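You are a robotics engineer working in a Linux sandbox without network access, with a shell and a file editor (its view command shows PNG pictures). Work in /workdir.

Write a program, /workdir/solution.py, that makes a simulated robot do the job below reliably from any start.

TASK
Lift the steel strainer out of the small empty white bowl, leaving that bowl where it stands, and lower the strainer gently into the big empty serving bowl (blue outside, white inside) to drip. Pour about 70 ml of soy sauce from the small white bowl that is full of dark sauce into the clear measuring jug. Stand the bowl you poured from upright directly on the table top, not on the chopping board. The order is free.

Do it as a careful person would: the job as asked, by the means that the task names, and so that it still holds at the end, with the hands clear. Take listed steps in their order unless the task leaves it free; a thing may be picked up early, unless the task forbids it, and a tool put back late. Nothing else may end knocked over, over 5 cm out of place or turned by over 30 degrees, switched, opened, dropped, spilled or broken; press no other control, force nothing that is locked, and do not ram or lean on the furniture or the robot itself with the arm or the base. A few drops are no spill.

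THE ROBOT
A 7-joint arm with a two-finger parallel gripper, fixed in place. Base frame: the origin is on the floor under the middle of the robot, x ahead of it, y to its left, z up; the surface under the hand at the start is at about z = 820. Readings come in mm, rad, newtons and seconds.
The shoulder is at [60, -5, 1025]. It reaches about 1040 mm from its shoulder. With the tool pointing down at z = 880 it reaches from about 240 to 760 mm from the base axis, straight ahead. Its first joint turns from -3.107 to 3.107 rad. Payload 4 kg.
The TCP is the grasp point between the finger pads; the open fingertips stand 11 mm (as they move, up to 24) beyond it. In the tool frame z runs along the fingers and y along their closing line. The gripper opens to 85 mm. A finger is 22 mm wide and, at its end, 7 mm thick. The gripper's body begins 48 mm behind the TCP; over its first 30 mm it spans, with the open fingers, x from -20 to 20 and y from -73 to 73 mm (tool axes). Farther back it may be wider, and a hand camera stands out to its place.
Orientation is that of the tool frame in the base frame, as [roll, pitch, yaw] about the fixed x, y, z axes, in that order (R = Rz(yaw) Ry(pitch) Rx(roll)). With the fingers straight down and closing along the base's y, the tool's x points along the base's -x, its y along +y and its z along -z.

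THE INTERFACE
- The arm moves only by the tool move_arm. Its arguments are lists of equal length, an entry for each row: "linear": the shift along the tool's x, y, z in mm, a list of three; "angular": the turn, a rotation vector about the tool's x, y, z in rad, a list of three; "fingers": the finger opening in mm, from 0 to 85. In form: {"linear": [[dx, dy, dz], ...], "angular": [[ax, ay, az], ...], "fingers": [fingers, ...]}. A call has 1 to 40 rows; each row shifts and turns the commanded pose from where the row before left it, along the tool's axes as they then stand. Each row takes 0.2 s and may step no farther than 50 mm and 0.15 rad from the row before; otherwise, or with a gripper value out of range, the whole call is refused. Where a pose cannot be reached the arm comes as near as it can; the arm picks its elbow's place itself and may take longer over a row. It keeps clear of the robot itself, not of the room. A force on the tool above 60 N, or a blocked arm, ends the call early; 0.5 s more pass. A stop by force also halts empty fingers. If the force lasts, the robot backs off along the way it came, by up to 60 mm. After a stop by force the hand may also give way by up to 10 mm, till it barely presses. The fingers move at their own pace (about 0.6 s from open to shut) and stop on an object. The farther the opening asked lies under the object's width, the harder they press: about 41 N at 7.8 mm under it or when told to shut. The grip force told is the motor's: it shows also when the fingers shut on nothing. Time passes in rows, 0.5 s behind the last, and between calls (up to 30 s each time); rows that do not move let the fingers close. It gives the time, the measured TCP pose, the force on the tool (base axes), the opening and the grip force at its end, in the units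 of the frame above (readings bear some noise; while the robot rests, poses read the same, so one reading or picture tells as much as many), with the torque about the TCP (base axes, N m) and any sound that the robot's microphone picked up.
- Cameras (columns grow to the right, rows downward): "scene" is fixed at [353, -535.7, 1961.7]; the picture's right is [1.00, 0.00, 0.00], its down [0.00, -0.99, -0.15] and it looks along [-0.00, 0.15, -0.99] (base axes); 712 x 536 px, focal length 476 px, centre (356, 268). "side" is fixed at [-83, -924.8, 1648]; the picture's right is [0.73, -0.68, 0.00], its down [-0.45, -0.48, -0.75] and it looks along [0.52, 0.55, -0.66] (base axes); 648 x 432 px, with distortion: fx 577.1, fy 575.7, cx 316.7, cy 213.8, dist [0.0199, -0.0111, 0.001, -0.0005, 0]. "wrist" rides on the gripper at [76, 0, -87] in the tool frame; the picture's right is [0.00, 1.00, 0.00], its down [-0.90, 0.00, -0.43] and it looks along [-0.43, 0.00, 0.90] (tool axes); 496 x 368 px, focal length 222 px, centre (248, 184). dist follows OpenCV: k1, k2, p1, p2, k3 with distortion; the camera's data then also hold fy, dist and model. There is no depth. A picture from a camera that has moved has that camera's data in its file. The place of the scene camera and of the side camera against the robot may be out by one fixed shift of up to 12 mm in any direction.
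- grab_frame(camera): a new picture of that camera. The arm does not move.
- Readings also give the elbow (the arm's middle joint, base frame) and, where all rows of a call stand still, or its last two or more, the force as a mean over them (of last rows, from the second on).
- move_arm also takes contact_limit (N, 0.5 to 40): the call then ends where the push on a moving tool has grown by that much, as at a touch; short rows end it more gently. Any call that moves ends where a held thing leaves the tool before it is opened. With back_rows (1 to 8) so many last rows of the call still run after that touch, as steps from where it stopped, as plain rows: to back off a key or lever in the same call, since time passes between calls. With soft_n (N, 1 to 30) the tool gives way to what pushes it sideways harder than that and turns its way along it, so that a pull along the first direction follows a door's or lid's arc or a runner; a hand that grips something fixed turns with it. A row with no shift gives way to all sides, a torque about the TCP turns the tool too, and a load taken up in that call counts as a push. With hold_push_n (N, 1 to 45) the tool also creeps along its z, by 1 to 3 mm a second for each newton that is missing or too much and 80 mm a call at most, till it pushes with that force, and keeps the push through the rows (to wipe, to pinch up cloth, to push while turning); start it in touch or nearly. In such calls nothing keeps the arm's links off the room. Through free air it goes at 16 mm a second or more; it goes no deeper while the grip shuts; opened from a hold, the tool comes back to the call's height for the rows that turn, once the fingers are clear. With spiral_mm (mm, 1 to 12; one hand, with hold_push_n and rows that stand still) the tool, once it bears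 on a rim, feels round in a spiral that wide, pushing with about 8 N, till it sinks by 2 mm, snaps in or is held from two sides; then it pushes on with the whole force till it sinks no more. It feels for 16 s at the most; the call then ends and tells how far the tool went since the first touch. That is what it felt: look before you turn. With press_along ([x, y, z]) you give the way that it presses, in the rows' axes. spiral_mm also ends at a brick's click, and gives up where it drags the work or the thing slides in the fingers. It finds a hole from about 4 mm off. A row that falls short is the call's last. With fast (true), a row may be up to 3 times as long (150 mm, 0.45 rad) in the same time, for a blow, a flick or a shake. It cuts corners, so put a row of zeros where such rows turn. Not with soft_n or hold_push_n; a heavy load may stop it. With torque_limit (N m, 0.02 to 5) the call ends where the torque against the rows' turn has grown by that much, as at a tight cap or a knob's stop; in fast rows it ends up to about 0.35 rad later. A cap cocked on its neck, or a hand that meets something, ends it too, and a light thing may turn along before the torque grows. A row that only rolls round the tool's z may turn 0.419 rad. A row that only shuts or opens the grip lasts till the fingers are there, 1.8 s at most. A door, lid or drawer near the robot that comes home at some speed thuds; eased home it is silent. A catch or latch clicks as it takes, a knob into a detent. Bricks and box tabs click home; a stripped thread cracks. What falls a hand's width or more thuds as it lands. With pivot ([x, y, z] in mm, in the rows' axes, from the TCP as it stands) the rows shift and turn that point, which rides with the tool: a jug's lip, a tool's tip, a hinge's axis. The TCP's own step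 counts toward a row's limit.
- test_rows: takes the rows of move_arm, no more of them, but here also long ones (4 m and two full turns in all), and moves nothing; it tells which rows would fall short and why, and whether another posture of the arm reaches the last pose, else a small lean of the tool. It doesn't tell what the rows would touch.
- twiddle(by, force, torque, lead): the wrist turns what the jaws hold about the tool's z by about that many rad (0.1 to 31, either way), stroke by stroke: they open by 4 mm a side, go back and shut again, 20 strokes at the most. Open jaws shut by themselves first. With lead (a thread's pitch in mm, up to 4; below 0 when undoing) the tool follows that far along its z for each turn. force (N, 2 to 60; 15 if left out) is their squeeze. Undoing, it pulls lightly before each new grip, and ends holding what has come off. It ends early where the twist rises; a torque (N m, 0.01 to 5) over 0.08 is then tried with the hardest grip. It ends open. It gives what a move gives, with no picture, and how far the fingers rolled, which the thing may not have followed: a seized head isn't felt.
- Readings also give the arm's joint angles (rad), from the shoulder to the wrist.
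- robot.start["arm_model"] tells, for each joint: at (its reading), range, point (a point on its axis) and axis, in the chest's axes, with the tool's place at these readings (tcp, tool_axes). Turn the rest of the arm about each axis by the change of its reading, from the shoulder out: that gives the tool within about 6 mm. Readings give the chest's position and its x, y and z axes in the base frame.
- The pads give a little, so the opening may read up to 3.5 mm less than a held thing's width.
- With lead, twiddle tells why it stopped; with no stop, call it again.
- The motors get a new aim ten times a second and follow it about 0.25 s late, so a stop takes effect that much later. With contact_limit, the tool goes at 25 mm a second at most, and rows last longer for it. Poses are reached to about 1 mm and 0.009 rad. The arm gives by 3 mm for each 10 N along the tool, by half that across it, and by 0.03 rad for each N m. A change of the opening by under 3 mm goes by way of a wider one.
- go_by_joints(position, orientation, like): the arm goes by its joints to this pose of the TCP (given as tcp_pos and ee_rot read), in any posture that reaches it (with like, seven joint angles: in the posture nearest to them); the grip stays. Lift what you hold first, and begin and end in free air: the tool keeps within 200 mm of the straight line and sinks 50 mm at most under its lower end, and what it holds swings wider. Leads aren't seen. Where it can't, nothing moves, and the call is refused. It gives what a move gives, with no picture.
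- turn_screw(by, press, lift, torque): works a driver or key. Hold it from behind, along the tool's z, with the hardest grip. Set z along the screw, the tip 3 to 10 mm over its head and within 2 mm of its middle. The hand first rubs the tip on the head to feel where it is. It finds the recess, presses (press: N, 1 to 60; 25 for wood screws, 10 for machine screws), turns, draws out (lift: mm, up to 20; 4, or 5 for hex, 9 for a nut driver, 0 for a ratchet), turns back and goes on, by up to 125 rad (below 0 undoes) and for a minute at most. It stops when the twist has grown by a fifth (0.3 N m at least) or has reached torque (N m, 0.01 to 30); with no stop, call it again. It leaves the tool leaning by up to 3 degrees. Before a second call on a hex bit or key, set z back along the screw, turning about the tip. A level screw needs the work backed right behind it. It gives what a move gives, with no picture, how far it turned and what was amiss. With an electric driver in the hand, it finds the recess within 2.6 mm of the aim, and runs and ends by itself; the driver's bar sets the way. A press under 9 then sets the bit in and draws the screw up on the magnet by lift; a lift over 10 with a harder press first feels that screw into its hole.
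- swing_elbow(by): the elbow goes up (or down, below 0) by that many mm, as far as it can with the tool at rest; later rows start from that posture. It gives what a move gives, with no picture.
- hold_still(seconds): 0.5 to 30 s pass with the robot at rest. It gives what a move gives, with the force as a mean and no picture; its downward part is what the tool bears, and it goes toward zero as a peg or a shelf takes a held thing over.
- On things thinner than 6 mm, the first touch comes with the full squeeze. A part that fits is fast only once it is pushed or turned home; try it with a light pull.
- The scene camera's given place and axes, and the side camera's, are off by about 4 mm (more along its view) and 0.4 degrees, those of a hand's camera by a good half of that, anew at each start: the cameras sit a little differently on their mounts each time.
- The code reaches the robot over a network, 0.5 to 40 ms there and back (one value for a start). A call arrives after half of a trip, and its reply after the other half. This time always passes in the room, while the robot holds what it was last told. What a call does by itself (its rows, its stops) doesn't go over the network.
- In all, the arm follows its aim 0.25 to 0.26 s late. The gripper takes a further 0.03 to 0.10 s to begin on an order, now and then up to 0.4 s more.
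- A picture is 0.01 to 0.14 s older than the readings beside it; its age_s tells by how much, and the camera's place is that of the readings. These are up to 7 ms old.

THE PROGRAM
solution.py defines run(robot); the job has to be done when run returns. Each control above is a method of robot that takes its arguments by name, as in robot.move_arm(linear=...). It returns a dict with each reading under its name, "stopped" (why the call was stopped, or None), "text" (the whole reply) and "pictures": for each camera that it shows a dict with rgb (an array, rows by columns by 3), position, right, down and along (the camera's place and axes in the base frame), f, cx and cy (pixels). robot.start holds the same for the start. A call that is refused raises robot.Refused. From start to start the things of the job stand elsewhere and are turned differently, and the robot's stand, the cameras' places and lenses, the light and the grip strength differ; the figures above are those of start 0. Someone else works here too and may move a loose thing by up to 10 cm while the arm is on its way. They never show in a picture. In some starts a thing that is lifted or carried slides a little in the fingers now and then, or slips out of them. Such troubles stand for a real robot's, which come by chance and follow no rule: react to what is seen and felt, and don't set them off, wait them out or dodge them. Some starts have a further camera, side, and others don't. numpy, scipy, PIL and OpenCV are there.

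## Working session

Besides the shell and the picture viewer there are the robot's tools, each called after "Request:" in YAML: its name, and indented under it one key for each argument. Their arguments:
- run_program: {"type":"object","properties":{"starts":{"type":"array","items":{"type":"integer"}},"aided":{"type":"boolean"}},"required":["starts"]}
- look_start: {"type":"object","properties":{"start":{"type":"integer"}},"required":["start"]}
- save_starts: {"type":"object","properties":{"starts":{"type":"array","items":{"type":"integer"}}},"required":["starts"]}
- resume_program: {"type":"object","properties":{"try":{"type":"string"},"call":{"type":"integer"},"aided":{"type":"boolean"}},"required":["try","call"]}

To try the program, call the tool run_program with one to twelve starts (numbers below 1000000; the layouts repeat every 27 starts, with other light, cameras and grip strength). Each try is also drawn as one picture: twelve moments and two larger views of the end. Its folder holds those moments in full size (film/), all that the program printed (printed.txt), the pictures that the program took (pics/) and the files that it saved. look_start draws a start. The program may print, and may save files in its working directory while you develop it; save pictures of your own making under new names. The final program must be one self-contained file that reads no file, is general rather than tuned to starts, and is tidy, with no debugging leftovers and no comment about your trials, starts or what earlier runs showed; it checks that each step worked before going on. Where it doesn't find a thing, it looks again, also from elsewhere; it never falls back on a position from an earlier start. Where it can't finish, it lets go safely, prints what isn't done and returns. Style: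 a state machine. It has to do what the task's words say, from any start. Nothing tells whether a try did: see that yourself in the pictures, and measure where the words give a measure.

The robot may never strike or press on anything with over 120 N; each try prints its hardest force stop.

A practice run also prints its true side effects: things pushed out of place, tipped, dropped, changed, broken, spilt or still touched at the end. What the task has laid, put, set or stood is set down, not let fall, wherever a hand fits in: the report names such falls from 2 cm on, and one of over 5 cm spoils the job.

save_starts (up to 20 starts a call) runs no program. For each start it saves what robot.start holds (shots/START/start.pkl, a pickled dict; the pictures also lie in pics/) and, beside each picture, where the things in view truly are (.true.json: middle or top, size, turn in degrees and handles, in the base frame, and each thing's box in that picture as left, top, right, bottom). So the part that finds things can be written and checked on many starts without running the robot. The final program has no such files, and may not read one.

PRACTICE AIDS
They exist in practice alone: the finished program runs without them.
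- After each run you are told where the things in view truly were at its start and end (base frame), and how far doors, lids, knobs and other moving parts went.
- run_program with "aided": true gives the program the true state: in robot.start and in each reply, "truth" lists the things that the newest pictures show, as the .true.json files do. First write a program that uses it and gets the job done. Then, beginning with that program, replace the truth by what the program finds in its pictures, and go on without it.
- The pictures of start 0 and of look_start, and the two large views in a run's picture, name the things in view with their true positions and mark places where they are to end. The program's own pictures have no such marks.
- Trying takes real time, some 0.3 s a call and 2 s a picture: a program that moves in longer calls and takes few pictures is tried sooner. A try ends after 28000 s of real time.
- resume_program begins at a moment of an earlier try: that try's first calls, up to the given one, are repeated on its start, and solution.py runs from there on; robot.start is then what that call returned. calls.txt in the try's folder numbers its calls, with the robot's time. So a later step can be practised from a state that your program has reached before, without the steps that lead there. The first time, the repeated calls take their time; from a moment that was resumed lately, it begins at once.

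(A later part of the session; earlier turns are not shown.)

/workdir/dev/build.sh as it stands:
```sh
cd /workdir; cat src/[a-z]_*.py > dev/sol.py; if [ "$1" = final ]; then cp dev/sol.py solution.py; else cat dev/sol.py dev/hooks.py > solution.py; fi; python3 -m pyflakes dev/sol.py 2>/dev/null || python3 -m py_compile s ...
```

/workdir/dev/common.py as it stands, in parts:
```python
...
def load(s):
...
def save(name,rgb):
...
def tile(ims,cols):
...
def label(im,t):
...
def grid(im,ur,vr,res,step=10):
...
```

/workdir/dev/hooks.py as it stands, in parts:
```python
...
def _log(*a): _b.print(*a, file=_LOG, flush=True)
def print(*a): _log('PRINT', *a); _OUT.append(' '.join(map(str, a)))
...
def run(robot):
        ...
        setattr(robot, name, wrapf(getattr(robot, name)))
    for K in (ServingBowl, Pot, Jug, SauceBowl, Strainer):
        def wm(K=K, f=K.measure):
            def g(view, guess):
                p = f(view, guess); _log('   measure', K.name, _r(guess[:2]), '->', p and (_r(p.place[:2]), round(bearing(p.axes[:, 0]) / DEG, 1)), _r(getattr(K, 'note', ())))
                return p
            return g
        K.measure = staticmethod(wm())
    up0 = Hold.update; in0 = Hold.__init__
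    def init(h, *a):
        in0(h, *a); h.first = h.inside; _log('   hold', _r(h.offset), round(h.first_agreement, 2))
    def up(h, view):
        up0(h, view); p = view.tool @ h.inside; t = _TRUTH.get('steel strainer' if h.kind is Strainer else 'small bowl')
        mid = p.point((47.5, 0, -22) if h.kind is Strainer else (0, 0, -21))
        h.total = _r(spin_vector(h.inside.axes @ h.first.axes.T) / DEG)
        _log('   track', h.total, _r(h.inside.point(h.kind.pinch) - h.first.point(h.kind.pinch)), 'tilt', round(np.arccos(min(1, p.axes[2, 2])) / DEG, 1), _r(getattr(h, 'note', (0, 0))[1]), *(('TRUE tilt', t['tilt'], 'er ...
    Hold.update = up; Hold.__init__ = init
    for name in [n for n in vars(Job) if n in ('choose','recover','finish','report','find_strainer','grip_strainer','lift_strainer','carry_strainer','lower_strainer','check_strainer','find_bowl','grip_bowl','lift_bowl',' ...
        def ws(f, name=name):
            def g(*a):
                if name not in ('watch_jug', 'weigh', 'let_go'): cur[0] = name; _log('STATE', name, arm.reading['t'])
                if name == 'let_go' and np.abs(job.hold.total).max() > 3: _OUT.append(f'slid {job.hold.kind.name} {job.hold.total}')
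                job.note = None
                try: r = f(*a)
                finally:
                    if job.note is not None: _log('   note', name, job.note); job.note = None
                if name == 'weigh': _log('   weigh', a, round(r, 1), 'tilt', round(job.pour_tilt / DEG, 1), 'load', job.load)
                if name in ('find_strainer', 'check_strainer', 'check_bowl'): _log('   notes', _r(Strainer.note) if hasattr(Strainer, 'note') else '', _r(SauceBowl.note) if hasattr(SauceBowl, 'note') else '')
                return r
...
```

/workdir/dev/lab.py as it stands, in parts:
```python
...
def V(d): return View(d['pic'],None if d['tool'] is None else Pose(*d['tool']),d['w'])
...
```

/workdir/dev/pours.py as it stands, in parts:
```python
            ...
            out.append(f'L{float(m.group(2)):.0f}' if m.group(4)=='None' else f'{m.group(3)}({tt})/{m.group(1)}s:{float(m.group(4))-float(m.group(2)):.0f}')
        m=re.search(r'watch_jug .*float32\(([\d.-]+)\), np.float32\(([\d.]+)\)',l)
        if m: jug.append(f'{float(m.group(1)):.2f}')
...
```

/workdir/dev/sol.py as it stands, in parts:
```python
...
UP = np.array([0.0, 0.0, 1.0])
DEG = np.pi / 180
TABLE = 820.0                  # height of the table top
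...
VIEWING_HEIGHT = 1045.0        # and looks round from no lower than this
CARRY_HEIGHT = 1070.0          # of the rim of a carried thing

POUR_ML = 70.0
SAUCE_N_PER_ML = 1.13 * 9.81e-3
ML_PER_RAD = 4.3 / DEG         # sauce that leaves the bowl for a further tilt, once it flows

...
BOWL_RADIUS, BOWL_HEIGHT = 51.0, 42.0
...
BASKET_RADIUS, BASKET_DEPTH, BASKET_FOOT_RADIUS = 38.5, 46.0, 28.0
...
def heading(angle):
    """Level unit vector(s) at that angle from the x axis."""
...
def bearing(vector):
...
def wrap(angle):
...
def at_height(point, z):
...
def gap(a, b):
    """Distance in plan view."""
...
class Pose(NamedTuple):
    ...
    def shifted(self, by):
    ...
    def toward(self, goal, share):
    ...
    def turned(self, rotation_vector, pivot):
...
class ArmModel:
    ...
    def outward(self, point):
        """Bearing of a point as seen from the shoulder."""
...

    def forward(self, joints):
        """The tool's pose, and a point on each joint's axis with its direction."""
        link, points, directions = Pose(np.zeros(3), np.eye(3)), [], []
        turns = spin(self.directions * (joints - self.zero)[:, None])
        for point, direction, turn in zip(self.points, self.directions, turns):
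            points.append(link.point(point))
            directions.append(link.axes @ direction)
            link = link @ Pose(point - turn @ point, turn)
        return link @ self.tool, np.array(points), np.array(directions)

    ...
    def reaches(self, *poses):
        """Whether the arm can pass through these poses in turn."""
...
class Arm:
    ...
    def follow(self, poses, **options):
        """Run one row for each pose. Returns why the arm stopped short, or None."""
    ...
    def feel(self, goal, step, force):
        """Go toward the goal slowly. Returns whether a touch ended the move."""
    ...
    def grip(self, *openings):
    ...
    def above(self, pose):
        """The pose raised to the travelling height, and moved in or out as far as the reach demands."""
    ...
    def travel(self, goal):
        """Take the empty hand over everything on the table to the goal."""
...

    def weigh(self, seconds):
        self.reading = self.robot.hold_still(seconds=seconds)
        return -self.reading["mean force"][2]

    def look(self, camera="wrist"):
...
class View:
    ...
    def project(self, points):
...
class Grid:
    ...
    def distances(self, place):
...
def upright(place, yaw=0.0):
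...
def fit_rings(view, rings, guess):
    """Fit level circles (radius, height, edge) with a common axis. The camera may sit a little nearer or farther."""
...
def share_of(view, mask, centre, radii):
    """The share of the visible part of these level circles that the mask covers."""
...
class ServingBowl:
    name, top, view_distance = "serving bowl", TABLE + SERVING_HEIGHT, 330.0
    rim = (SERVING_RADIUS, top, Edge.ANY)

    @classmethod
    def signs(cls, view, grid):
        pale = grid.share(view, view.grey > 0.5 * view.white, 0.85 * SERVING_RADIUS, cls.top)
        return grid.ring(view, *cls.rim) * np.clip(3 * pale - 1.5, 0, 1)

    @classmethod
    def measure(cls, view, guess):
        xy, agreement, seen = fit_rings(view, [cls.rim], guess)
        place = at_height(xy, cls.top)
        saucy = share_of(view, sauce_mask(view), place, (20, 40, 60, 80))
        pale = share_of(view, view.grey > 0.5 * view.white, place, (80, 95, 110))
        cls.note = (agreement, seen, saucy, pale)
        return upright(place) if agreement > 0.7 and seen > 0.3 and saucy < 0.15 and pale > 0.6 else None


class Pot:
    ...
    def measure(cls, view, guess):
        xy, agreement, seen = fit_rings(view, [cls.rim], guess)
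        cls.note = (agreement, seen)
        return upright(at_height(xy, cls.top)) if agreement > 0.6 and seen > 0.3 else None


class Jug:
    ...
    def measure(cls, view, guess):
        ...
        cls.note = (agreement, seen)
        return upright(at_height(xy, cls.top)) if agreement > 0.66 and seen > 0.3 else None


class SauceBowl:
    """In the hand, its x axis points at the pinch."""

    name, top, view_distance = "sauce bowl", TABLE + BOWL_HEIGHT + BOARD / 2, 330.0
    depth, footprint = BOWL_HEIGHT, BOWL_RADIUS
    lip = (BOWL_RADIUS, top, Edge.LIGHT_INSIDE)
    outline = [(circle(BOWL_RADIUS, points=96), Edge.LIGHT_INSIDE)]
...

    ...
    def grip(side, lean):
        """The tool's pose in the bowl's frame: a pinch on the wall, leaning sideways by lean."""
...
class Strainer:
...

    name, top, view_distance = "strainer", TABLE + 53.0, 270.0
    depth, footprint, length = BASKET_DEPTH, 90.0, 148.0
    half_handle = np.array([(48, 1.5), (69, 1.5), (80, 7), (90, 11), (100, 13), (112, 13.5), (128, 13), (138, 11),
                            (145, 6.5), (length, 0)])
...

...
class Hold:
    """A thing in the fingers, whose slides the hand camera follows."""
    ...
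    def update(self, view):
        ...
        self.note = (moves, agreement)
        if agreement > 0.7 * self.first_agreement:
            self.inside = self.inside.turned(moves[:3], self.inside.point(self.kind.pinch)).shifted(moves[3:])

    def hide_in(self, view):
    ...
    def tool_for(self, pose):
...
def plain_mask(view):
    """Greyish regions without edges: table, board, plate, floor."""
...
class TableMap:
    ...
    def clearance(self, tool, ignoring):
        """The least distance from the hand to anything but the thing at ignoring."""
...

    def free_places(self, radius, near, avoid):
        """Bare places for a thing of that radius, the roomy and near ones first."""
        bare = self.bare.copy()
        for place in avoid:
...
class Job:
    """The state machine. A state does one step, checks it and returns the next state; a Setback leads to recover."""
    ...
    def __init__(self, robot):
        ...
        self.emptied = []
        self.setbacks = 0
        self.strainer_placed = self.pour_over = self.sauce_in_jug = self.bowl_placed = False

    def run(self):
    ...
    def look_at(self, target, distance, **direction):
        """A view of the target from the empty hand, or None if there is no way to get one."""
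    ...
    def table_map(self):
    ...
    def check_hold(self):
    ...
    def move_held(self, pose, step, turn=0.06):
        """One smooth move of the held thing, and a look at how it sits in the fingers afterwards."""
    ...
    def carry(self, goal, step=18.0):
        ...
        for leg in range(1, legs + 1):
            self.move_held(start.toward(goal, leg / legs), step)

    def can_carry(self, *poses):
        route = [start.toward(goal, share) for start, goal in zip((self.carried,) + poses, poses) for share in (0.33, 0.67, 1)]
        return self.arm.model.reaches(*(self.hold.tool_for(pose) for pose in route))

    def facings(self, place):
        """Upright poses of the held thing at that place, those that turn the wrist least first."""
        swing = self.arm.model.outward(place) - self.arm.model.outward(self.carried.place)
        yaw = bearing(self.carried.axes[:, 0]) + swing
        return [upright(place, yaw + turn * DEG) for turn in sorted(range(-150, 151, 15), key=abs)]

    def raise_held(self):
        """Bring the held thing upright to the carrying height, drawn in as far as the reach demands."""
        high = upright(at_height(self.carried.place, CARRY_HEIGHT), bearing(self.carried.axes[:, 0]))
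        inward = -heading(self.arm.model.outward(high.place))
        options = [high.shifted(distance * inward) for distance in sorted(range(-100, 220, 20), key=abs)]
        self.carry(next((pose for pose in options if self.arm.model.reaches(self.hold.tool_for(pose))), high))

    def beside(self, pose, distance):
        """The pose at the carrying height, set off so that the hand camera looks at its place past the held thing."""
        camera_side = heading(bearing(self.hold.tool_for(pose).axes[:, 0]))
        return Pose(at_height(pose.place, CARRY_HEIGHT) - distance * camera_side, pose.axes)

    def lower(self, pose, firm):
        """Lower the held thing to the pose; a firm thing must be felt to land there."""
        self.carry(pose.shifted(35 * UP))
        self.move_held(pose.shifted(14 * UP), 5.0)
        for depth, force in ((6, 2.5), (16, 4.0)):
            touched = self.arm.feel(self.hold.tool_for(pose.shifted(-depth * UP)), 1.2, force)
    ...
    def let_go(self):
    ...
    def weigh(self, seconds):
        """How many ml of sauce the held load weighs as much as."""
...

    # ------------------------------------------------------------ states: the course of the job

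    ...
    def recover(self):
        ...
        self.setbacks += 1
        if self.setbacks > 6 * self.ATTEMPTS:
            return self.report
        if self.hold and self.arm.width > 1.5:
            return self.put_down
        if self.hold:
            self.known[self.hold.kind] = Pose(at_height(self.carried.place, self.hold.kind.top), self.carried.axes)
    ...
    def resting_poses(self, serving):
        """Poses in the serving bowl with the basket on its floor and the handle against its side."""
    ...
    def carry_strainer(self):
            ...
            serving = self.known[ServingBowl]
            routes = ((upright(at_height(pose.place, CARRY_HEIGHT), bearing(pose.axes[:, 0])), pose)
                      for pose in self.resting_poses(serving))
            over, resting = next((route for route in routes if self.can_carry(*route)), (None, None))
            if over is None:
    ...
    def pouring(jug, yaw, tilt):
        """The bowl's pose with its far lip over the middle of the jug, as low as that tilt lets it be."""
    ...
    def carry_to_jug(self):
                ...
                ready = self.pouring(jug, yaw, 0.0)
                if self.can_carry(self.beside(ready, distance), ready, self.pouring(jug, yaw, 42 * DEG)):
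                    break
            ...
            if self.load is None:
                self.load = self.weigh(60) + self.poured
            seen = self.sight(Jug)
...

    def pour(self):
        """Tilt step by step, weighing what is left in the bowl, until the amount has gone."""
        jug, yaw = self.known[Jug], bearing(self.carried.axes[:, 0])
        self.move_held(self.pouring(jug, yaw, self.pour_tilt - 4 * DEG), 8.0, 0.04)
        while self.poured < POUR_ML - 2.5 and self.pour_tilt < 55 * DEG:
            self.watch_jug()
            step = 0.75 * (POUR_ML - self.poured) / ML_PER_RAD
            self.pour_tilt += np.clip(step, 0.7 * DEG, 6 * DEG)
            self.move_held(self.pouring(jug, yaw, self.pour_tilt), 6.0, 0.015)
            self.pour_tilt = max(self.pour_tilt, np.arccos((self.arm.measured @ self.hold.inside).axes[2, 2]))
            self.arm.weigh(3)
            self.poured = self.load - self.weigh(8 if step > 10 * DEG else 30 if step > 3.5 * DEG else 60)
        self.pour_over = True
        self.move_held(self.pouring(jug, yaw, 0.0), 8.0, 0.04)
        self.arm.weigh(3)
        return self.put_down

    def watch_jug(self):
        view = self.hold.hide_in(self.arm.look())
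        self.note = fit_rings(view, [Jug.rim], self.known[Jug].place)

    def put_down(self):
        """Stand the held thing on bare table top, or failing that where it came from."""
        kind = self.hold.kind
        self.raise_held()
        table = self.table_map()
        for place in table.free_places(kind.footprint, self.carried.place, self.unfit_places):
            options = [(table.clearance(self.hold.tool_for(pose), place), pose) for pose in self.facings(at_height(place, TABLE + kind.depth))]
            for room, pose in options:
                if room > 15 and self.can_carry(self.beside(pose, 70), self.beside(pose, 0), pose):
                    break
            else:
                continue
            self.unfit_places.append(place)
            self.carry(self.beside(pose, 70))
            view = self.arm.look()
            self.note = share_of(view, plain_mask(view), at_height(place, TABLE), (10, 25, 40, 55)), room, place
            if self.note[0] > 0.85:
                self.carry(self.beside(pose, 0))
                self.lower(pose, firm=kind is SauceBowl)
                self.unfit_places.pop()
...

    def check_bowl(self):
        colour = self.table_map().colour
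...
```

```bash
cd /workdir && python3 - <<'E'
def sub(f,a,b,n=1):
    s=open(f).read(); assert s.count(a)>=1,(f,a); open(f,'w').write(s.replace(a,b) if n==0 else s.replace(a,b,n))
def between(f,a,b,new):
    s=open(f).read(); i=s.index(a); j=s.index(b,i); open(f,'w').write(s[:i]+new+s[j:])
J='src/f_job.py'; D='src/d_things.py'; H='src/a_head.py'; B='src/b_arm.py'; M='src/e_map.py'
sub(D,'agreement > 0.66 and seen > 0.3','agreement > 0.6 and seen > 0.3')
sub(H,'CARRY_HEIGHT = 1070.0          # of the rim of a carried thing\n','')
sub(H,'POUR_ML = 70.0\n','POUR_ML = 70.0\nPOUR_SLACK_ML = 6.0            # sauce leaves the lip in gulps of about twice this\n')
sub(H,'ML_PER_RAD = 4.3','ML_PER_RAD = 4.4')
sub(D,'    depth, footprint = BOWL_HEIGHT, BOWL_RADIUS\n','    depth, footprint, carry_height = BOWL_HEIGHT, BOWL_RADIUS, 1070.0\n')
sub(D,'    depth, footprint, length = BASKET_DEPTH, 90.0, 148.0\n','    depth, footprint, carry_height, length = BASKET_DEPTH, 90.0, 1025.0, 148.0\n')
sub(D,'''        if agreement > 0.7 * self.first_agreement:
''','''        slid = np.linalg.norm(moves[:3]) > 1.2 * DEG or np.linalg.norm(moves[3:]) > 2.5
        if slid and agreement > 0.7 * self.first_agreement:
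''')
sub(D,'''    @classmethod
    def measure(cls, view, guess):
        foot =''','''    @classmethod
    def still_at(cls, view, place):
        """Whether as much of the rim as shows past the held bowl is where it was."""
        _, agreement, _ = fit_rings(view, [cls.rim], place)
        cls.note = agreement
        return agreement > 0.5

    @classmethod
    def measure(cls, view, guess):
        foot =''')
sub(B,'''    def forward(self, joints):''','''    def arc(self, start, goal, share):
        """A pose on a way between two that swings round the shoulder."""
        swing = wrap(self.outward(goal.place) - self.outward(start.place)) * UP
        return start.toward(goal.turned(-swing, self.shoulder), share).turned(share * swing, self.shoulder)

    def forward(self, joints):''')
sub(B,'''    def weigh(self, seconds):
        self.reading = self.robot.hold_still(seconds=seconds)
        return -self.reading["mean force"][2]
''','''    def wait(self, seconds):
        self.reading = self.robot.hold_still(seconds=seconds)

    def weight(self):
        self.wait(30)
        return -self.reading["mean force"][2]
''')
sub(J,'self.move_held(start.toward(goal, leg / legs), step)','self.move_held(self.arm.model.arc(start, goal, leg / legs), step)')
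between(J,'    def can_carry(','    def lower(','''    def can_carry(self, *poses):
        route = [self.arm.model.arc(start, goal, share)
                 for start, goal in zip((self.carried,) + poses, poses) for share in (1 / 3, 2 / 3, 1)]
        return self.arm.model.reaches(*(self.hold.tool_for(pose) for pose in route))

    def facings(self, place):
        """Upright poses of the held thing at that place, those that turn the wrist least first."""
        swing = self.arm.model.outward(place) - self.arm.model.outward(self.carried.place)
        yaw = bearing(self.carried.axes[:, 0]) + swing
        return [upright(place, yaw + turn * DEG) for turn in sorted(range(-165, 166, 15), key=abs)]

    def over(self, pose, back=0.0):
        """Upright at the carrying height over the pose; set back, the hand camera sees the place past the thing."""
        camera_side = heading(bearing(self.hold.tool_for(pose).axes[:, 0]))
        place = at_height(pose.place, self.hold.kind.carry_height) - back * camera_side
        return upright(place, bearing(pose.axes[:, 0]))

    def drawn_in(self, pose):
        """The pose moved toward or away from the shoulder as far as the reach demands."""
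        inward = -heading(self.arm.model.outward(pose.place))
        options = (pose.shifted(distance * inward) for distance in sorted(range(-100, 220, 20), key=abs))
        return next((option for option in options if self.arm.model.reaches(self.hold.tool_for(option))), pose)

    def raise_held(self):
        self.carry(self.drawn_in(self.over(self.carried)))

''')
between(J,'    def weigh(self','    # ------------------------------------------------------------ states: the course','''    def weigh(self, repeats):
        """How many ml of sauce the held load weighs as much as."""
        weight = np.mean([self.arm.weight() for _ in range(repeats)])
        self.check_hold()
        return weight / SAUCE_N_PER_ML

''')
sub(J,'''            routes = ((upright(at_height(pose.place, CARRY_HEIGHT), bearing(pose.axes[:, 0])), pose)
                      for pose in self.resting_poses(serving))
''','''            routes = ((self.over(pose), pose) for pose in self.resting_poses(serving))
''')
sub(J,'self.beside(','self.over(',0)
sub(J,'self.load = self.weigh(60) + self.poured','self.load = self.weigh(3) + self.poured')
sub(J,'''                self.bowl_placed = False
                return self.lift_bowl''','''                self.bowl_placed, self.load = False, None
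                return self.lift_bowl''')
between(J,'    def pour(self):','    def check_bowl','''    def pour(self):
        """Tilt in stages, weighing what is left in the bowl, until the amount has gone."""
        jug, yaw = self.known[Jug], bearing(self.carried.axes[:, 0])
        self.move_held(self.pouring(jug, yaw, self.pour_tilt - 4 * DEG), 8.0, 0.04)
        while self.poured < POUR_ML - POUR_SLACK_ML and self.pour_tilt < 55 * DEG:
            rest = (POUR_ML - self.poured) / ML_PER_RAD
            stage = rest if rest < 9.5 * DEG else rest - 6.5 * DEG
            if not Jug.still_at(self.hold.hide_in(self.arm.look()), jug.place) and self.jug_doubts < 3:
                self.jug_doubts += 1
                self.move_held(self.pouring(jug, yaw, 0.0), 8.0, 0.04)
                return self.carry_to_jug
            self.pour_tilt += stage
            # A stop short of the full tilt lets a slide in the fingers be made up for.
            for tilt in self.pour_tilt - np.array([3.5 * DEG, 0.0] if stage > 4.5 * DEG else [0.0]):
                self.move_held(self.pouring(jug, yaw, tilt), 6.0, 0.015)
            self.pour_tilt = max(self.pour_tilt, np.arccos((self.arm.measured @ self.hold.inside).axes[2, 2]))
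            self.arm.wait(4)
            self.poured = self.load - self.weigh(2)
        self.pour_over = True
        self.move_held(self.pouring(jug, yaw, 0.0), 8.0, 0.04)
        self.arm.wait(3)
        return self.put_down

    # ------------------------------------------------------------ states: putting down

    def landings(self):
        """Poses on bare table top that the held thing can be brought to with room for the hand, the best first."""
        kind, table = self.hold.kind, self.table_map()
        for needed in (20.0, 5.0):
            for place in table.free_places(kind.footprint, self.carried.place):
                if any(gap(place, unfit) < kind.footprint for unfit in self.unfit_places):
                    continue
                for pose in self.facings(at_height(place, TABLE + kind.depth)):
                    if (table.clearance(self.hold.tool_for(pose), place) > needed
                            and self.can_carry(self.over(pose, 70), self.over(pose), pose)):
                        yield pose
                        break

    def put_down(self):
        """Stand the held thing on bare table top, once a look shows that the place is still free."""
        self.raise_held()
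        for pose in self.landings():
            self.unfit_places.append(pose.place)
            self.carry(self.over(pose, 70))
            view = self.hold.hide_in(self.arm.look())
            self.note = share_of(view, plain_mask(view), at_height(pose.place, TABLE), (10, 25, 40, 55)), pose.place
            if share_of(view, plain_mask(view), at_height(pose.place, TABLE), (10, 25, 40, 55)) > 0.85:
                self.carry(self.over(pose))
                self.lower(pose, firm=self.hold.kind is SauceBowl)
                self.unfit_places.pop()
                return self.release
        return self.put_back

    def put_back(self):
        self.carry(self.drawn_in(self.over(self.picked_from)))
        self.lower(self.picked_from, firm=False)
        return self.release

    def release(self):
        kind = self.hold.kind
        self.let_go()
        return self.check_bowl if kind is SauceBowl and self.pour_over else self.choose

    def give_up(self):
        """Lower whatever is still held till it rests, and let go."""
        if self.hold and self.arm.width > 1.5:
            self.arm.feel(self.arm.pose.shifted((TABLE + self.hold.kind.depth - 10 - self.carried.place[2]) * UP), 4.0, 3.0)
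            self.arm.grip(*self.hold.kind.release)
        self.arm.follow(self.arm.path(self.arm.above(self.arm.pose), 15.0))
        return self.report

''')
sub(J,'''        if self.setbacks > 6 * self.ATTEMPTS:
            return self.report
        if self.hold and self.arm.width > 1.5:
            return self.put_down
''','''        if self.setbacks > 4 * self.ATTEMPTS:
            return self.give_up if self.setbacks == 4 * self.ATTEMPTS + 1 else self.report
        if self.hold and self.arm.width > 1.5:
            self.carried = Pose((self.arm.pose @ self.hold.inside).place, self.carried.axes)
            return self.put_down
''')
sub(J,'        self.setbacks = 0\n','        self.setbacks = self.jug_doubts = 0\n')
between(M,'    def free_places','\n\n\n' if False else '        bare = self.bare.copy()','''    def free_places(self, radius, near):
        """Bare places for a thing of that radius, the roomy and near ones first."""
''')
s=open(M).read(); i=s.index('        bare = self.bare.copy()')
open(M,'w').write(s[:i]+'''        room = (ndimage.distance_transform_edt(self.bare) * self.grid.cell - radius)[::5, ::5]
        score = np.minimum(room, 45.0) - 0.06 * self.grid.distances(near)[::5, ::5]
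        return self.grid.points[::5, ::5][room > 10][np.argsort(-score[room > 10])]


''')
h='dev/hooks.py'
sub(h,"'watch_jug','weigh','let_go')]","'put_back','release','give_up','weigh','let_go')]")
sub(h,"_log('   weigh', a, round(r, 1),","_log('   weigh', (30 * a[0],), round(r, 1),")
sub(h,"    up0 = Hold.update;","""    sa = Jug.still_at
    def still(view, place):
        r = sa(view, place); _log('   still', round(float(Jug.note), 2)); return r
    Jug.still_at = staticmethod(still)
    up0 = Hold.update;""")
sub('dev/pours.py',r"watch_jug .*float32\(([\d.-]+)\), np.float32\(([\d.]+)\)",r"still ([\d.-]+)")
E
sh dev/build.sh; grep -n CARRY_HEIGHT src/*
cat > dev/exp_drop.py <<'E'

import random as _rnd
_mh = Job.move_held
def _move_held(self, pose, step, turn=0.06):
    if self.hold.kind is Strainer:
        self.legs = getattr(self, 'legs', 0) + 1
        if not hasattr(self, 'drop_at'): self.drop_at = _rnd.choice([4, 5, 5, 5, 6, 6, 6, 7])
        if self.legs == self.drop_at:
            path = self.arm.path(self.hold.tool_for(pose), step, turn, pivot=self.hold.inside.place)
            k = _rnd.randrange(1, len(path)) if len(path) > 1 else 1
            self.arm.follow(path[:k]); at = (self.arm.pose @ self.hold.inside).place
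            self.arm.opening = _rnd.choice([29.5, 30.5, 31.5]); self.arm.follow((path[k:] + [path[-1]] * 6)[:6]); self.arm.grip(36); self.arm.wait(2)
            self.hold = None; self.look_at(at_height(at, TABLE), 450.0); self.arm.look('scene')
            t = _TRUTH['steel strainer']; print('dropped at', at.round(), t['centre'], 'tilt', t['tilt'], t['foot_top_z'])
            self.look_at(at_height(t['centre'], TABLE), 300.0); raise SystemError
    _mh(self, pose, step, turn)
Job.move_held = _move_held
_r0 = Job.run
def _run(self):
    try: _r0(self)
    except SystemError:
        self.arm.travel(self.arm.pose.turned(-1.0 * self.arm.pose.axes[:, 1], self.arm.pose.place).shifted(200 * UP)) if False else None
Job.run = _run
E
cat dev/sol.py dev/exp_drop.py dev/hooks.py > solution.py
```

```text
(no output)
```

Request:
run_program:
  starts: [0,1,2,3,4,5,6,8,9,10,11,12]
  aided: true

```text
start 0: the program ran to its end; ended at 64 s after 46 calls; force stops 0; side effects: strainer was dropped, not set down; picture: runs/021_start0/film.png
truly, at the start (base frame, mm): steel strainer middle [595.0, -447.0, 851.0], turned 142.0 degrees; serving bowl middle [379.0, -223.0, 870.0], turned -139.0 degrees; small bowl middle [519.0, -758.0, 841.0], turned 61.0 degrees; measuring jug middle [208.0, -435.0, 892.0], turned 89.0 degrees; work table top [587.0, -445.0, 820.0], turned -135.0 degrees
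truly, at the end (base frame, mm): steel strainer middle [501.0, -459.0, 848.0], turned 112.0 degrees; serving bowl middle [379.0, -223.0, 870.0], turned -139.0 degrees; small bowl middle [519.0, -758.0, 841.0], turned 61.0 degrees; measuring jug middle [208.0, -435.0, 892.0], turned 89.0 degrees; work table top [587.0, -445.0, 820.0], turned -135.0 degrees; chopping board middle [575.0, -525.0, 822.0], turned 47.0 degrees; small bowl middle [631.0, -481.0, 845.0], turned 46.0 degrees; aluminium pot middle [747.0, -397.0, 876.0], turned 47.0 degrees; teaspoon middle [329.0, -675.0, 827.0], turned -35.0 degrees; lid middle [432.0, -856.0, 998.0], turned -147.0 degrees
dropped at [ 594. -498.  972.] [501.0, -459.0, 848.0] tilt 76 [781.0, 915.0] tilt 14.0

start 1: the program ran to its end; ended at 63 s after 46 calls; force stops 0; side effects: strainer was dropped, not set down; picture: runs/021_start1/film.png
truly, at the start (base frame, mm): steel strainer middle [631.0, -411.0, 851.0], turned 142.0 degrees; serving bowl middle [622.0, 45.0, 870.0], turned 45.0 degrees; small bowl middle [552.0, -579.0, 845.0], turned 65.0 degrees; measuring jug middle [265.0, -438.0, 892.0], turned 17.0 degrees; work table top [622.0, -410.0, 820.0], turned -135.0 degrees
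truly, at the end (base frame, mm): steel strainer middle [544.0, -442.0, 848.0], turned 121.0 degrees; serving bowl middle [622.0, 45.0, 870.0], turned 45.0 degrees; small bowl middle [552.0, -579.0, 845.0], turned 65.0 degrees; measuring jug middle [265.0, -438.0, 892.0], turned 17.0 degrees; work table top [622.0, -410.0, 820.0], turned -135.0 degrees; chopping board middle [610.0, -490.0, 822.0], turned 47.0 degrees; small bowl middle [665.0, -447.0, 845.0], turned 46.0 degrees; aluminium pot middle [782.0, -361.0, 876.0], turned 47.0 degrees; teaspoon middle [364.0, -640.0, 827.0], turned -35.0 degrees; sauce bottle middle [467.0, -820.0, 911.0], turned -147.0 degrees
dropped at [ 627. -466.  930.] [544.0, -442.0, 848.0] tilt 76 [781.0, 915.0] tilt 14.0

start 2: the program ran to its end; ended at 62 s after 46 calls; force stops 0; side effects: strainer was dropped, not set down; picture: runs/021_start2/film.png
truly, at the start (base frame, mm): steel strainer middle [595.0, -376.0, 851.0], turned 142.0 degrees; serving bowl middle [568.0, 19.0, 870.0], turned 130.0 degrees; small bowl middle [609.0, -655.0, 841.0], turned -123.0 degrees; measuring jug middle [302.0, -180.0, 892.0], turned 18.0 degrees; work table top [587.0, -375.0, 820.0], turned -135.0 degrees
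truly, at the end (base frame, mm): steel strainer middle [513.0, -365.0, 847.0], turned 128.0 degrees; serving bowl middle [568.0, 19.0, 870.0], turned 130.0 degrees; small bowl middle [609.0, -655.0, 841.0], turned -123.0 degrees; measuring jug middle [302.0, -180.0, 892.0], turned 18.0 degrees; work table top [587.0, -375.0, 820.0], turned -135.0 degrees; small bowl middle [631.0, -413.0, 845.0], turned 43.0 degrees; chopping board middle [575.0, -455.0, 822.0], turned 47.0 degrees; aluminium pot middle [747.0, -326.0, 876.0], turned 47.0 degrees; teaspoon middle [329.0, -605.0, 827.0], turned -35.0 degrees; right table drawer middle [216.0, -450.0, 721.0], slid to 0.0 (shut 0.0, open 320.0)
truly, parts that move: right table drawer slides from 0 (shut) to 320 (open) mm: 0 at the start, 0 to 0 on the way, 0 at the end; left table drawer slides from 0 (shut) to 320 (open) mm: 0 at the start, 0 to 0 on the way, 0 at the end
dropped at [ 592. -428.  989.] [513.0, -365.0, 847.0] tilt 0 [824.0, 870.0] tilt 14.0

start 3: the program ran to its end; ended at 68 s after 48 calls; force stops 0; side effects: strainer was dropped, not set down; picture: runs/021_start3/film.png
truly, at the start (base frame, mm): steel strainer middle [525.0, -447.0, 851.0], turned 142.0 degrees; serving bowl middle [380.0, -180.0, 870.0], turned 36.0 degrees; small bowl middle [404.0, -739.0, 841.0], turned -134.0 degrees; measuring jug middle [82.0, -433.0, 892.0], turned 97.0 degrees; work table top [516.0, -445.0, 820.0], turned -135.0 degrees; aluminium pot middle [676.0, -397.0, 876.0], turned 47.0 degrees; small bowl middle [559.0, -482.0, 845.0], turned 47.0 degrees
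truly, at the end (base frame, mm): steel strainer middle [445.0, -415.0, 847.0], turned 127.0 degrees; serving bowl middle [380.0, -180.0, 870.0], turned 36.0 degrees; small bowl middle [404.0, -739.0, 841.0], turned -134.0 degrees; measuring jug middle [82.0, -433.0, 892.0], turned 97.0 degrees; work table top [516.0, -445.0, 820.0], turned -135.0 degrees; small bowl middle [560.0, -484.0, 845.0], turned 43.0 degrees; chopping board middle [504.0, -525.0, 822.0], turned 47.0 degrees; aluminium pot middle [676.0, -397.0, 876.0], turned 47.0 degrees; teaspoon middle [258.0, -675.0, 827.0], turned -35.0 degrees
dropped at [ 521. -490. 1022.] [445.0, -415.0, 847.0] tilt 0 [824.0, 870.0] tilt 14.0

start 4: the program ran to its end; ended at 90 s after 65 calls; force stops 0; side effects: strainer was dropped, not set down; picture: runs/021_start4/film.png
truly, at the start (base frame, mm): steel strainer middle [637.0, 55.0, 851.0], turned -173.0 degrees; serving bowl middle [375.0, 152.0, 870.0], turned -179.0 degrees; small bowl middle [472.0, -89.0, 841.0], turned -9.0 degrees; measuring jug middle [304.0, -345.0, 892.0], turned -53.0 degrees; work table top [630.0, 50.0, 820.0], turned -90.0 degrees
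truly, at the end (base frame, mm): steel strainer middle [486.0, 64.0, 845.0], turned -134.0 degrees; serving bowl middle [375.0, 152.0, 870.0], turned -179.0 degrees; small bowl middle [472.0, -89.0, 841.0], turned -9.0 degrees; measuring jug middle [304.0, -345.0, 892.0], turned -53.0 degrees; work table top [630.0, 50.0, 820.0], turned -90.0 degrees; small bowl middle [686.0, 54.0, 845.0], turned 91.0 degrees; chopping board middle [678.0, -15.0, 822.0], turned 91.0 degrees; aluminium pot middle [708.0, 197.0, 876.0], turned 91.0 degrees
grip_strainer: the strainer is no longer where it was | dropped at [ 535.  129. 1027.] [486.0, 64.0, 845.0] tilt 76 [781.0, 910.0] tilt 14.0

start 5: the program ran to its end; ended at 63 s after 44 calls; force stops 0; side effects: none; picture: runs/021_start5/film.png
truly, at the start (base frame, mm): steel strainer middle [595.0, -376.0, 851.0], turned 142.0 degrees; serving bowl middle [441.0, -118.0, 870.0], turned 160.0 degrees; small bowl middle [535.0, -516.0, 845.0], turned 167.0 degrees; measuring jug middle [189.0, -298.0, 892.0], turned -13.0 degrees; work table top [587.0, -375.0, 820.0], turned -135.0 degrees
truly, at the end (base frame, mm): steel strainer middle [587.0, -387.0, 851.0], turned 148.0 degrees; serving bowl middle [441.0, -118.0, 870.0], turned 160.0 degrees; small bowl middle [535.0, -516.0, 845.0], turned 167.0 degrees; measuring jug middle [189.0, -298.0, 892.0], turned -13.0 degrees; work table top [587.0, -375.0, 820.0], turned -135.0 degrees; small bowl middle [629.0, -411.0, 845.0], turned 47.0 degrees; chopping board middle [575.0, -455.0, 822.0], turned 47.0 degrees; aluminium pot middle [747.0, -326.0, 876.0], turned 47.0 degrees; teaspoon middle [329.0, -605.0, 827.0], turned -35.0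 degrees; green bowl middle [778.0, -643.0, 841.0], turned -135.0 degrees; wooden spoon middle [852.0, -152.0, 828.0], turned -49.0 degrees; mortar middle [916.0, -505.0, 865.0], turned -135.0 degrees; lid middle [431.0, -785.0, 998.0], turned -147.0 degrees
truly, parts that move: right table drawer slides from 0 (shut) to 320 (open) mm: 0 at the start, 0 to 0 on the way, 0 at the end
dropped at [ 616. -413.  918.] [587.0, -387.0, 851.0] tilt 0 [828.0, 874.0] tilt 14.0

start 6: the program ran to its end; ended at 64 s after 46 calls; force stops 0; side effects: none; picture: runs/021_start6/film.png
truly, at the start (base frame, mm): steel strainer middle [595.0, -376.0, 851.0], turned 142.0 degrees; serving bowl middle [469.0, -74.0, 870.0], turned -37.0 degrees; small bowl middle [671.0, -566.0, 841.0], turned -111.0 degrees; measuring jug middle [221.0, -370.0, 892.0], turned -155.0 degrees; work table top [587.0, -375.0, 820.0], turned -135.0 degrees
truly, at the end (base frame, mm): steel strainer middle [521.0, -407.0, 845.0], turned 131.0 degrees; serving bowl middle [469.0, -74.0, 870.0], turned -37.0 degrees; small bowl middle [671.0, -566.0, 841.0], turned -111.0 degrees; measuring jug middle [221.0, -370.0, 892.0], turned -155.0 degrees; work table top [587.0, -375.0, 820.0], turned -135.0 degrees; chopping board middle [575.0, -455.0, 822.0], turned 47.0 degrees; small bowl middle [630.0, -412.0, 845.0], turned 45.0 degrees; aluminium pot middle [747.0, -326.0, 876.0], turned 47.0 degrees; teaspoon middle [329.0, -605.0, 827.0], turned -35.0 degrees; lid middle [431.0, -785.0, 998.0], turned -147.0 degrees; right table drawer middle [216.0, -450.0, 721.0], slid to 0.0 (shut 0.0, open 320.0); sauce bottle middle [431.0, -785.0, 911.0], turned -147.0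 degrees
truly, parts that move: right table drawer slides from 0 (shut) to 320 (open) mm: 0 at the start, 0 to 0 on the way, 0 at the end; left table drawer slides from 0 (shut) to 320 (open) mm: 0 at the start, 0 to 0 on the way, 0 at the end
dropped at [ 592. -430.  956.] [521.0, -407.0, 845.0] tilt 46 [768.0, 923.0] tilt 14.0

start 8: the program ran to its end; ended at 69 s after 48 calls; force stops 0; side effects: strainer was dropped, not set down; picture: runs/021_start8/film.png
truly, at the start (base frame, mm): steel strainer middle [595.0, -376.0, 851.0], turned 142.0 degrees; serving bowl middle [585.0, 26.0, 870.0], turned -52.0 degrees; small bowl middle [478.0, -499.0, 845.0], turned -172.0 degrees; measuring jug middle [341.0, -209.0, 892.0], turned 133.0 degrees; work table top [587.0, -375.0, 820.0], turned -135.0 degrees
truly, at the end (base frame, mm): steel strainer middle [527.0, -235.0, 843.0], turned 142.0 degrees; serving bowl middle [585.0, 26.0, 870.0], turned -52.0 degrees; small bowl middle [478.0, -499.0, 845.0], turned -172.0 degrees; measuring jug middle [341.0, -209.0, 892.0], turned 133.0 degrees; work table top [587.0, -375.0, 820.0], turned -135.0 degrees; small bowl middle [630.0, -411.0, 845.0], turned 47.0 degrees; aluminium pot middle [747.0, -326.0, 876.0], turned 47.0 degrees; chopping board middle [575.0, -455.0, 822.0], turned 47.0 degrees; wooden spoon middle [852.0, -152.0, 828.0], turned -49.0 degrees
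dropped at [ 635. -293. 1025.] [527.0, -235.0, 843.0] tilt 0 [820.0, 866.0] tilt 14.0

start 9: the program ran to its end; ended at 70 s after 48 calls; force stops 0; side effects: strainer was dropped, not set down; picture: runs/021_start9/film.png
truly, at the start (base frame, mm): steel strainer middle [560.0, -411.0, 851.0], turned 142.0 degrees; serving bowl middle [537.0, -85.0, 870.0], turned -135.0 degrees; small bowl middle [495.0, -570.0, 845.0], turned -56.0 degrees; measuring jug middle [120.0, -465.0, 892.0], turned -50.0 degrees; work table top [552.0, -410.0, 820.0], turned -135.0 degrees
truly, at the end (base frame, mm): steel strainer middle [506.0, -260.0, 843.0], turned 150.0 degrees; serving bowl middle [537.0, -85.0, 870.0], turned -135.0 degrees; small bowl middle [495.0, -570.0, 845.0], turned -56.0 degrees; measuring jug middle [120.0, -465.0, 892.0], turned -50.0 degrees; work table top [552.0, -410.0, 820.0], turned -135.0 degrees; small bowl middle [594.0, -446.0, 845.0], turned 47.0 degrees; aluminium pot middle [711.0, -361.0, 876.0], turned 47.0 degrees; chopping board middle [539.0, -490.0, 822.0], turned 47.0 degrees; left table drawer middle [626.0, -39.0, 721.0], slid to 0.0 (shut 0.0, open 320.0); wooden spoon middle [817.0, -187.0, 828.0], turned -49.0 degrees
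truly, parts that move: right table drawer slides from 0 (shut) to 320 (open) mm: 0 at the start, 0 to 0 on the way, 0 at the end; left table drawer slides from 0 (shut) to 320 (open) mm: 0 at the start, 0 to 0 on the way, 0 at the end
dropped at [ 588. -302. 1024.] [506.0, -260.0, 843.0] tilt 0 [820.0, 866.0] tilt 14.0

start 10: the program ran to its end; ended at 71 s after 48 calls; force stops 0; side effects: strainer was dropped, not set down; picture: runs/021_start10/film.png
truly, at the start (base frame, mm): steel strainer middle [595.0, -447.0, 851.0], turned 142.0 degrees; serving bowl middle [571.0, -40.0, 870.0], turned 46.0 degrees; small bowl middle [501.0, -588.0, 845.0], turned 130.0 degrees; measuring jug middle [81.0, -488.0, 892.0], turned -99.0 degrees; work table top [587.0, -445.0, 820.0], turned -135.0 degrees
truly, at the end (base frame, mm): steel strainer middle [568.0, -326.0, 841.0], turned 124.0 degrees; serving bowl middle [571.0, -40.0, 870.0], turned 46.0 degrees; small bowl middle [501.0, -588.0, 845.0], turned 130.0 degrees; measuring jug middle [81.0, -488.0, 892.0], turned -99.0 degrees; work table top [587.0, -445.0, 820.0], turned -135.0 degrees; small bowl middle [630.0, -482.0, 845.0], turned 46.0 degrees; aluminium pot middle [747.0, -397.0, 876.0], turned 47.0 degrees; chopping board middle [575.0, -525.0, 822.0], turned 47.0 degrees; wooden spoon middle [852.0, -223.0, 828.0], turned -49.0 degrees; left table drawer middle [662.0, -75.0, 721.0], slid to 0.0 (shut 0.0, open 320.0)
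truly, parts that move: right table drawer slides from 0 (shut) to 320 (open) mm: 0 at the start, 0 to 0 on the way, 0 at the end; left table drawer slides from 0 (shut) to 320 (open) mm: 0 at the start, 0 to 0 on the way, 0 at the end
dropped at [ 621. -405. 1025.] [568.0, -326.0, 841.0] tilt 7 [805.0, 877.0] tilt 14.0

start 11: the program ran to its end; ended at 59 s after 46 calls; force stops 0; side effects: strainer was dropped, not set down; picture: runs/021_start11/film.png
truly, at the start (base frame, mm): steel strainer middle [525.0, -376.0, 851.0], turned 142.0 degrees; serving bowl middle [401.0, -139.0, 870.0], turned -44.0 degrees; small bowl middle [412.0, -513.0, 845.0], turned -109.0 degrees; measuring jug middle [207.0, -359.0, 892.0], turned -101.0 degrees; work table top [516.0, -375.0, 820.0], turned -135.0 degrees
truly, at the end (base frame, mm): steel strainer middle [448.0, -403.0, 848.0], turned 118.0 degrees; serving bowl middle [401.0, -139.0, 870.0], turned -44.0 degrees; small bowl middle [412.0, -513.0, 845.0], turned -109.0 degrees; measuring jug middle [207.0, -359.0, 892.0], turned -101.0 degrees; work table top [516.0, -375.0, 820.0], turned -135.0 degrees; small bowl middle [559.0, -411.0, 845.0], turned 45.0 degrees; chopping board middle [504.0, -455.0, 822.0], turned 47.0 degrees; aluminium pot middle [676.0, -326.0, 876.0], turned 47.0 degrees; teaspoon middle [258.0, -605.0, 827.0], turned -35.0 degrees; lid middle [361.0, -785.0, 998.0], turned -147.0 degrees; right table drawer middle [146.0, -450.0, 721.0], slid to 0.0 (shut 0.0, open 320.0); sauce bottle middle [361.0, -785.0, 911.0], turned -147.0 degrees
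truly, parts that move: right table drawer slides from 0 (shut) to 320 (open) mm: 0 at the start, 0 to 0 on the way, 0 at the end; left table drawer slides from 0 (shut) to 320 (open) mm: 0 at the start, 0 to 0 on the way, 0 at the end
dropped at [ 522. -430.  956.] [448.0, -403.0, 848.0] tilt 76 [781.0, 915.0] tilt 14.0

start 12: the program ran to its end; ended at 65 s after 48 calls; force stops 0; side effects: none; picture: runs/021_start12/film.png
truly, at the start (base frame, mm): steel strainer middle [489.0, -411.0, 851.0], turned 142.0 degrees; serving bowl middle [394.0, -134.0, 870.0], turned -43.0 degrees; small bowl middle [302.0, -423.0, 841.0], turned -35.0 degrees; measuring jug middle [48.0, -484.0, 892.0], turned 121.0 degrees; work table top [481.0, -410.0, 820.0], turned -135.0 degrees
truly, at the end (base frame, mm): steel strainer middle [445.0, -290.0, 909.0], turned 160.0 degrees; serving bowl middle [394.0, -134.0, 870.0], turned -43.0 degrees; small bowl middle [302.0, -423.0, 841.0], turned -35.0 degrees; measuring jug middle [48.0, -484.0, 892.0], turned 121.0 degrees; work table top [481.0, -410.0, 820.0], turned -135.0 degrees; small bowl middle [524.0, -446.0, 845.0], turned 47.0 degrees; aluminium pot middle [641.0, -361.0, 876.0], turned 47.0 degrees; chopping board middle [469.0, -490.0, 822.0], turned 47.0 degrees; wooden spoon middle [746.0, -187.0, 828.0], turned -49.0 degrees
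dropped at [ 487. -310. 1025.] [445.0, -290.0, 909.0] tilt 5 [877.0, 941.0] tilt 14.0
```

```bash
cd /workdir && cat > dev/v5.py <<'E'
from lab import *
ims=[]
for s in (0,1,4,11,6,10,12,3):
    W=pickle.load(open(f'/workdir/runs/021_start{s}/views.pkl','rb')); d=W[-1]; v=V(d); t=d['truth']['steel strainer']
    c=v.project(np.array(t['centre'],float)).astype(int)
    im=np.pad(d['pic']['rgb'],((100,100),(100,100),(0,0)))[c[1]:c[1]+200,c[0]:c[0]+200]
    ims.append(label(cv2.resize(im,None,fx=1.9,fy=1.9,interpolation=cv2.INTER_CUBIC),f"{s} t{t['tilt']}"))
save('/tmp/a.png',tile(ims,4))
E
cd dev && python3 v5.py; grep -B3 -A1 "measure strainer.*None" ../runs/021_start4/log.txt | cut -c1-150
```

```text
  move 30.3 [543.2, 44.8, 996.1] F [-0.6, -0.3, -0.1] w 48.2   [0.08, 0.31, -0.02, 1.68, 0.0, 0.93, 0.02]
  move 34.7 [560.6, 45.9, 918.5] F [-0.8, -0.3, 0.7] w 48.2   [0.08, 0.44, -0.01, 1.76, 0.0, 0.71, 0.02]
  pic 9 wrist
   measure strainer [682.56, 58.85] -> None [0.46, 0.87, 0.07, 867.5]
PRINT grip_strainer: the strainer is no longer where it was
```

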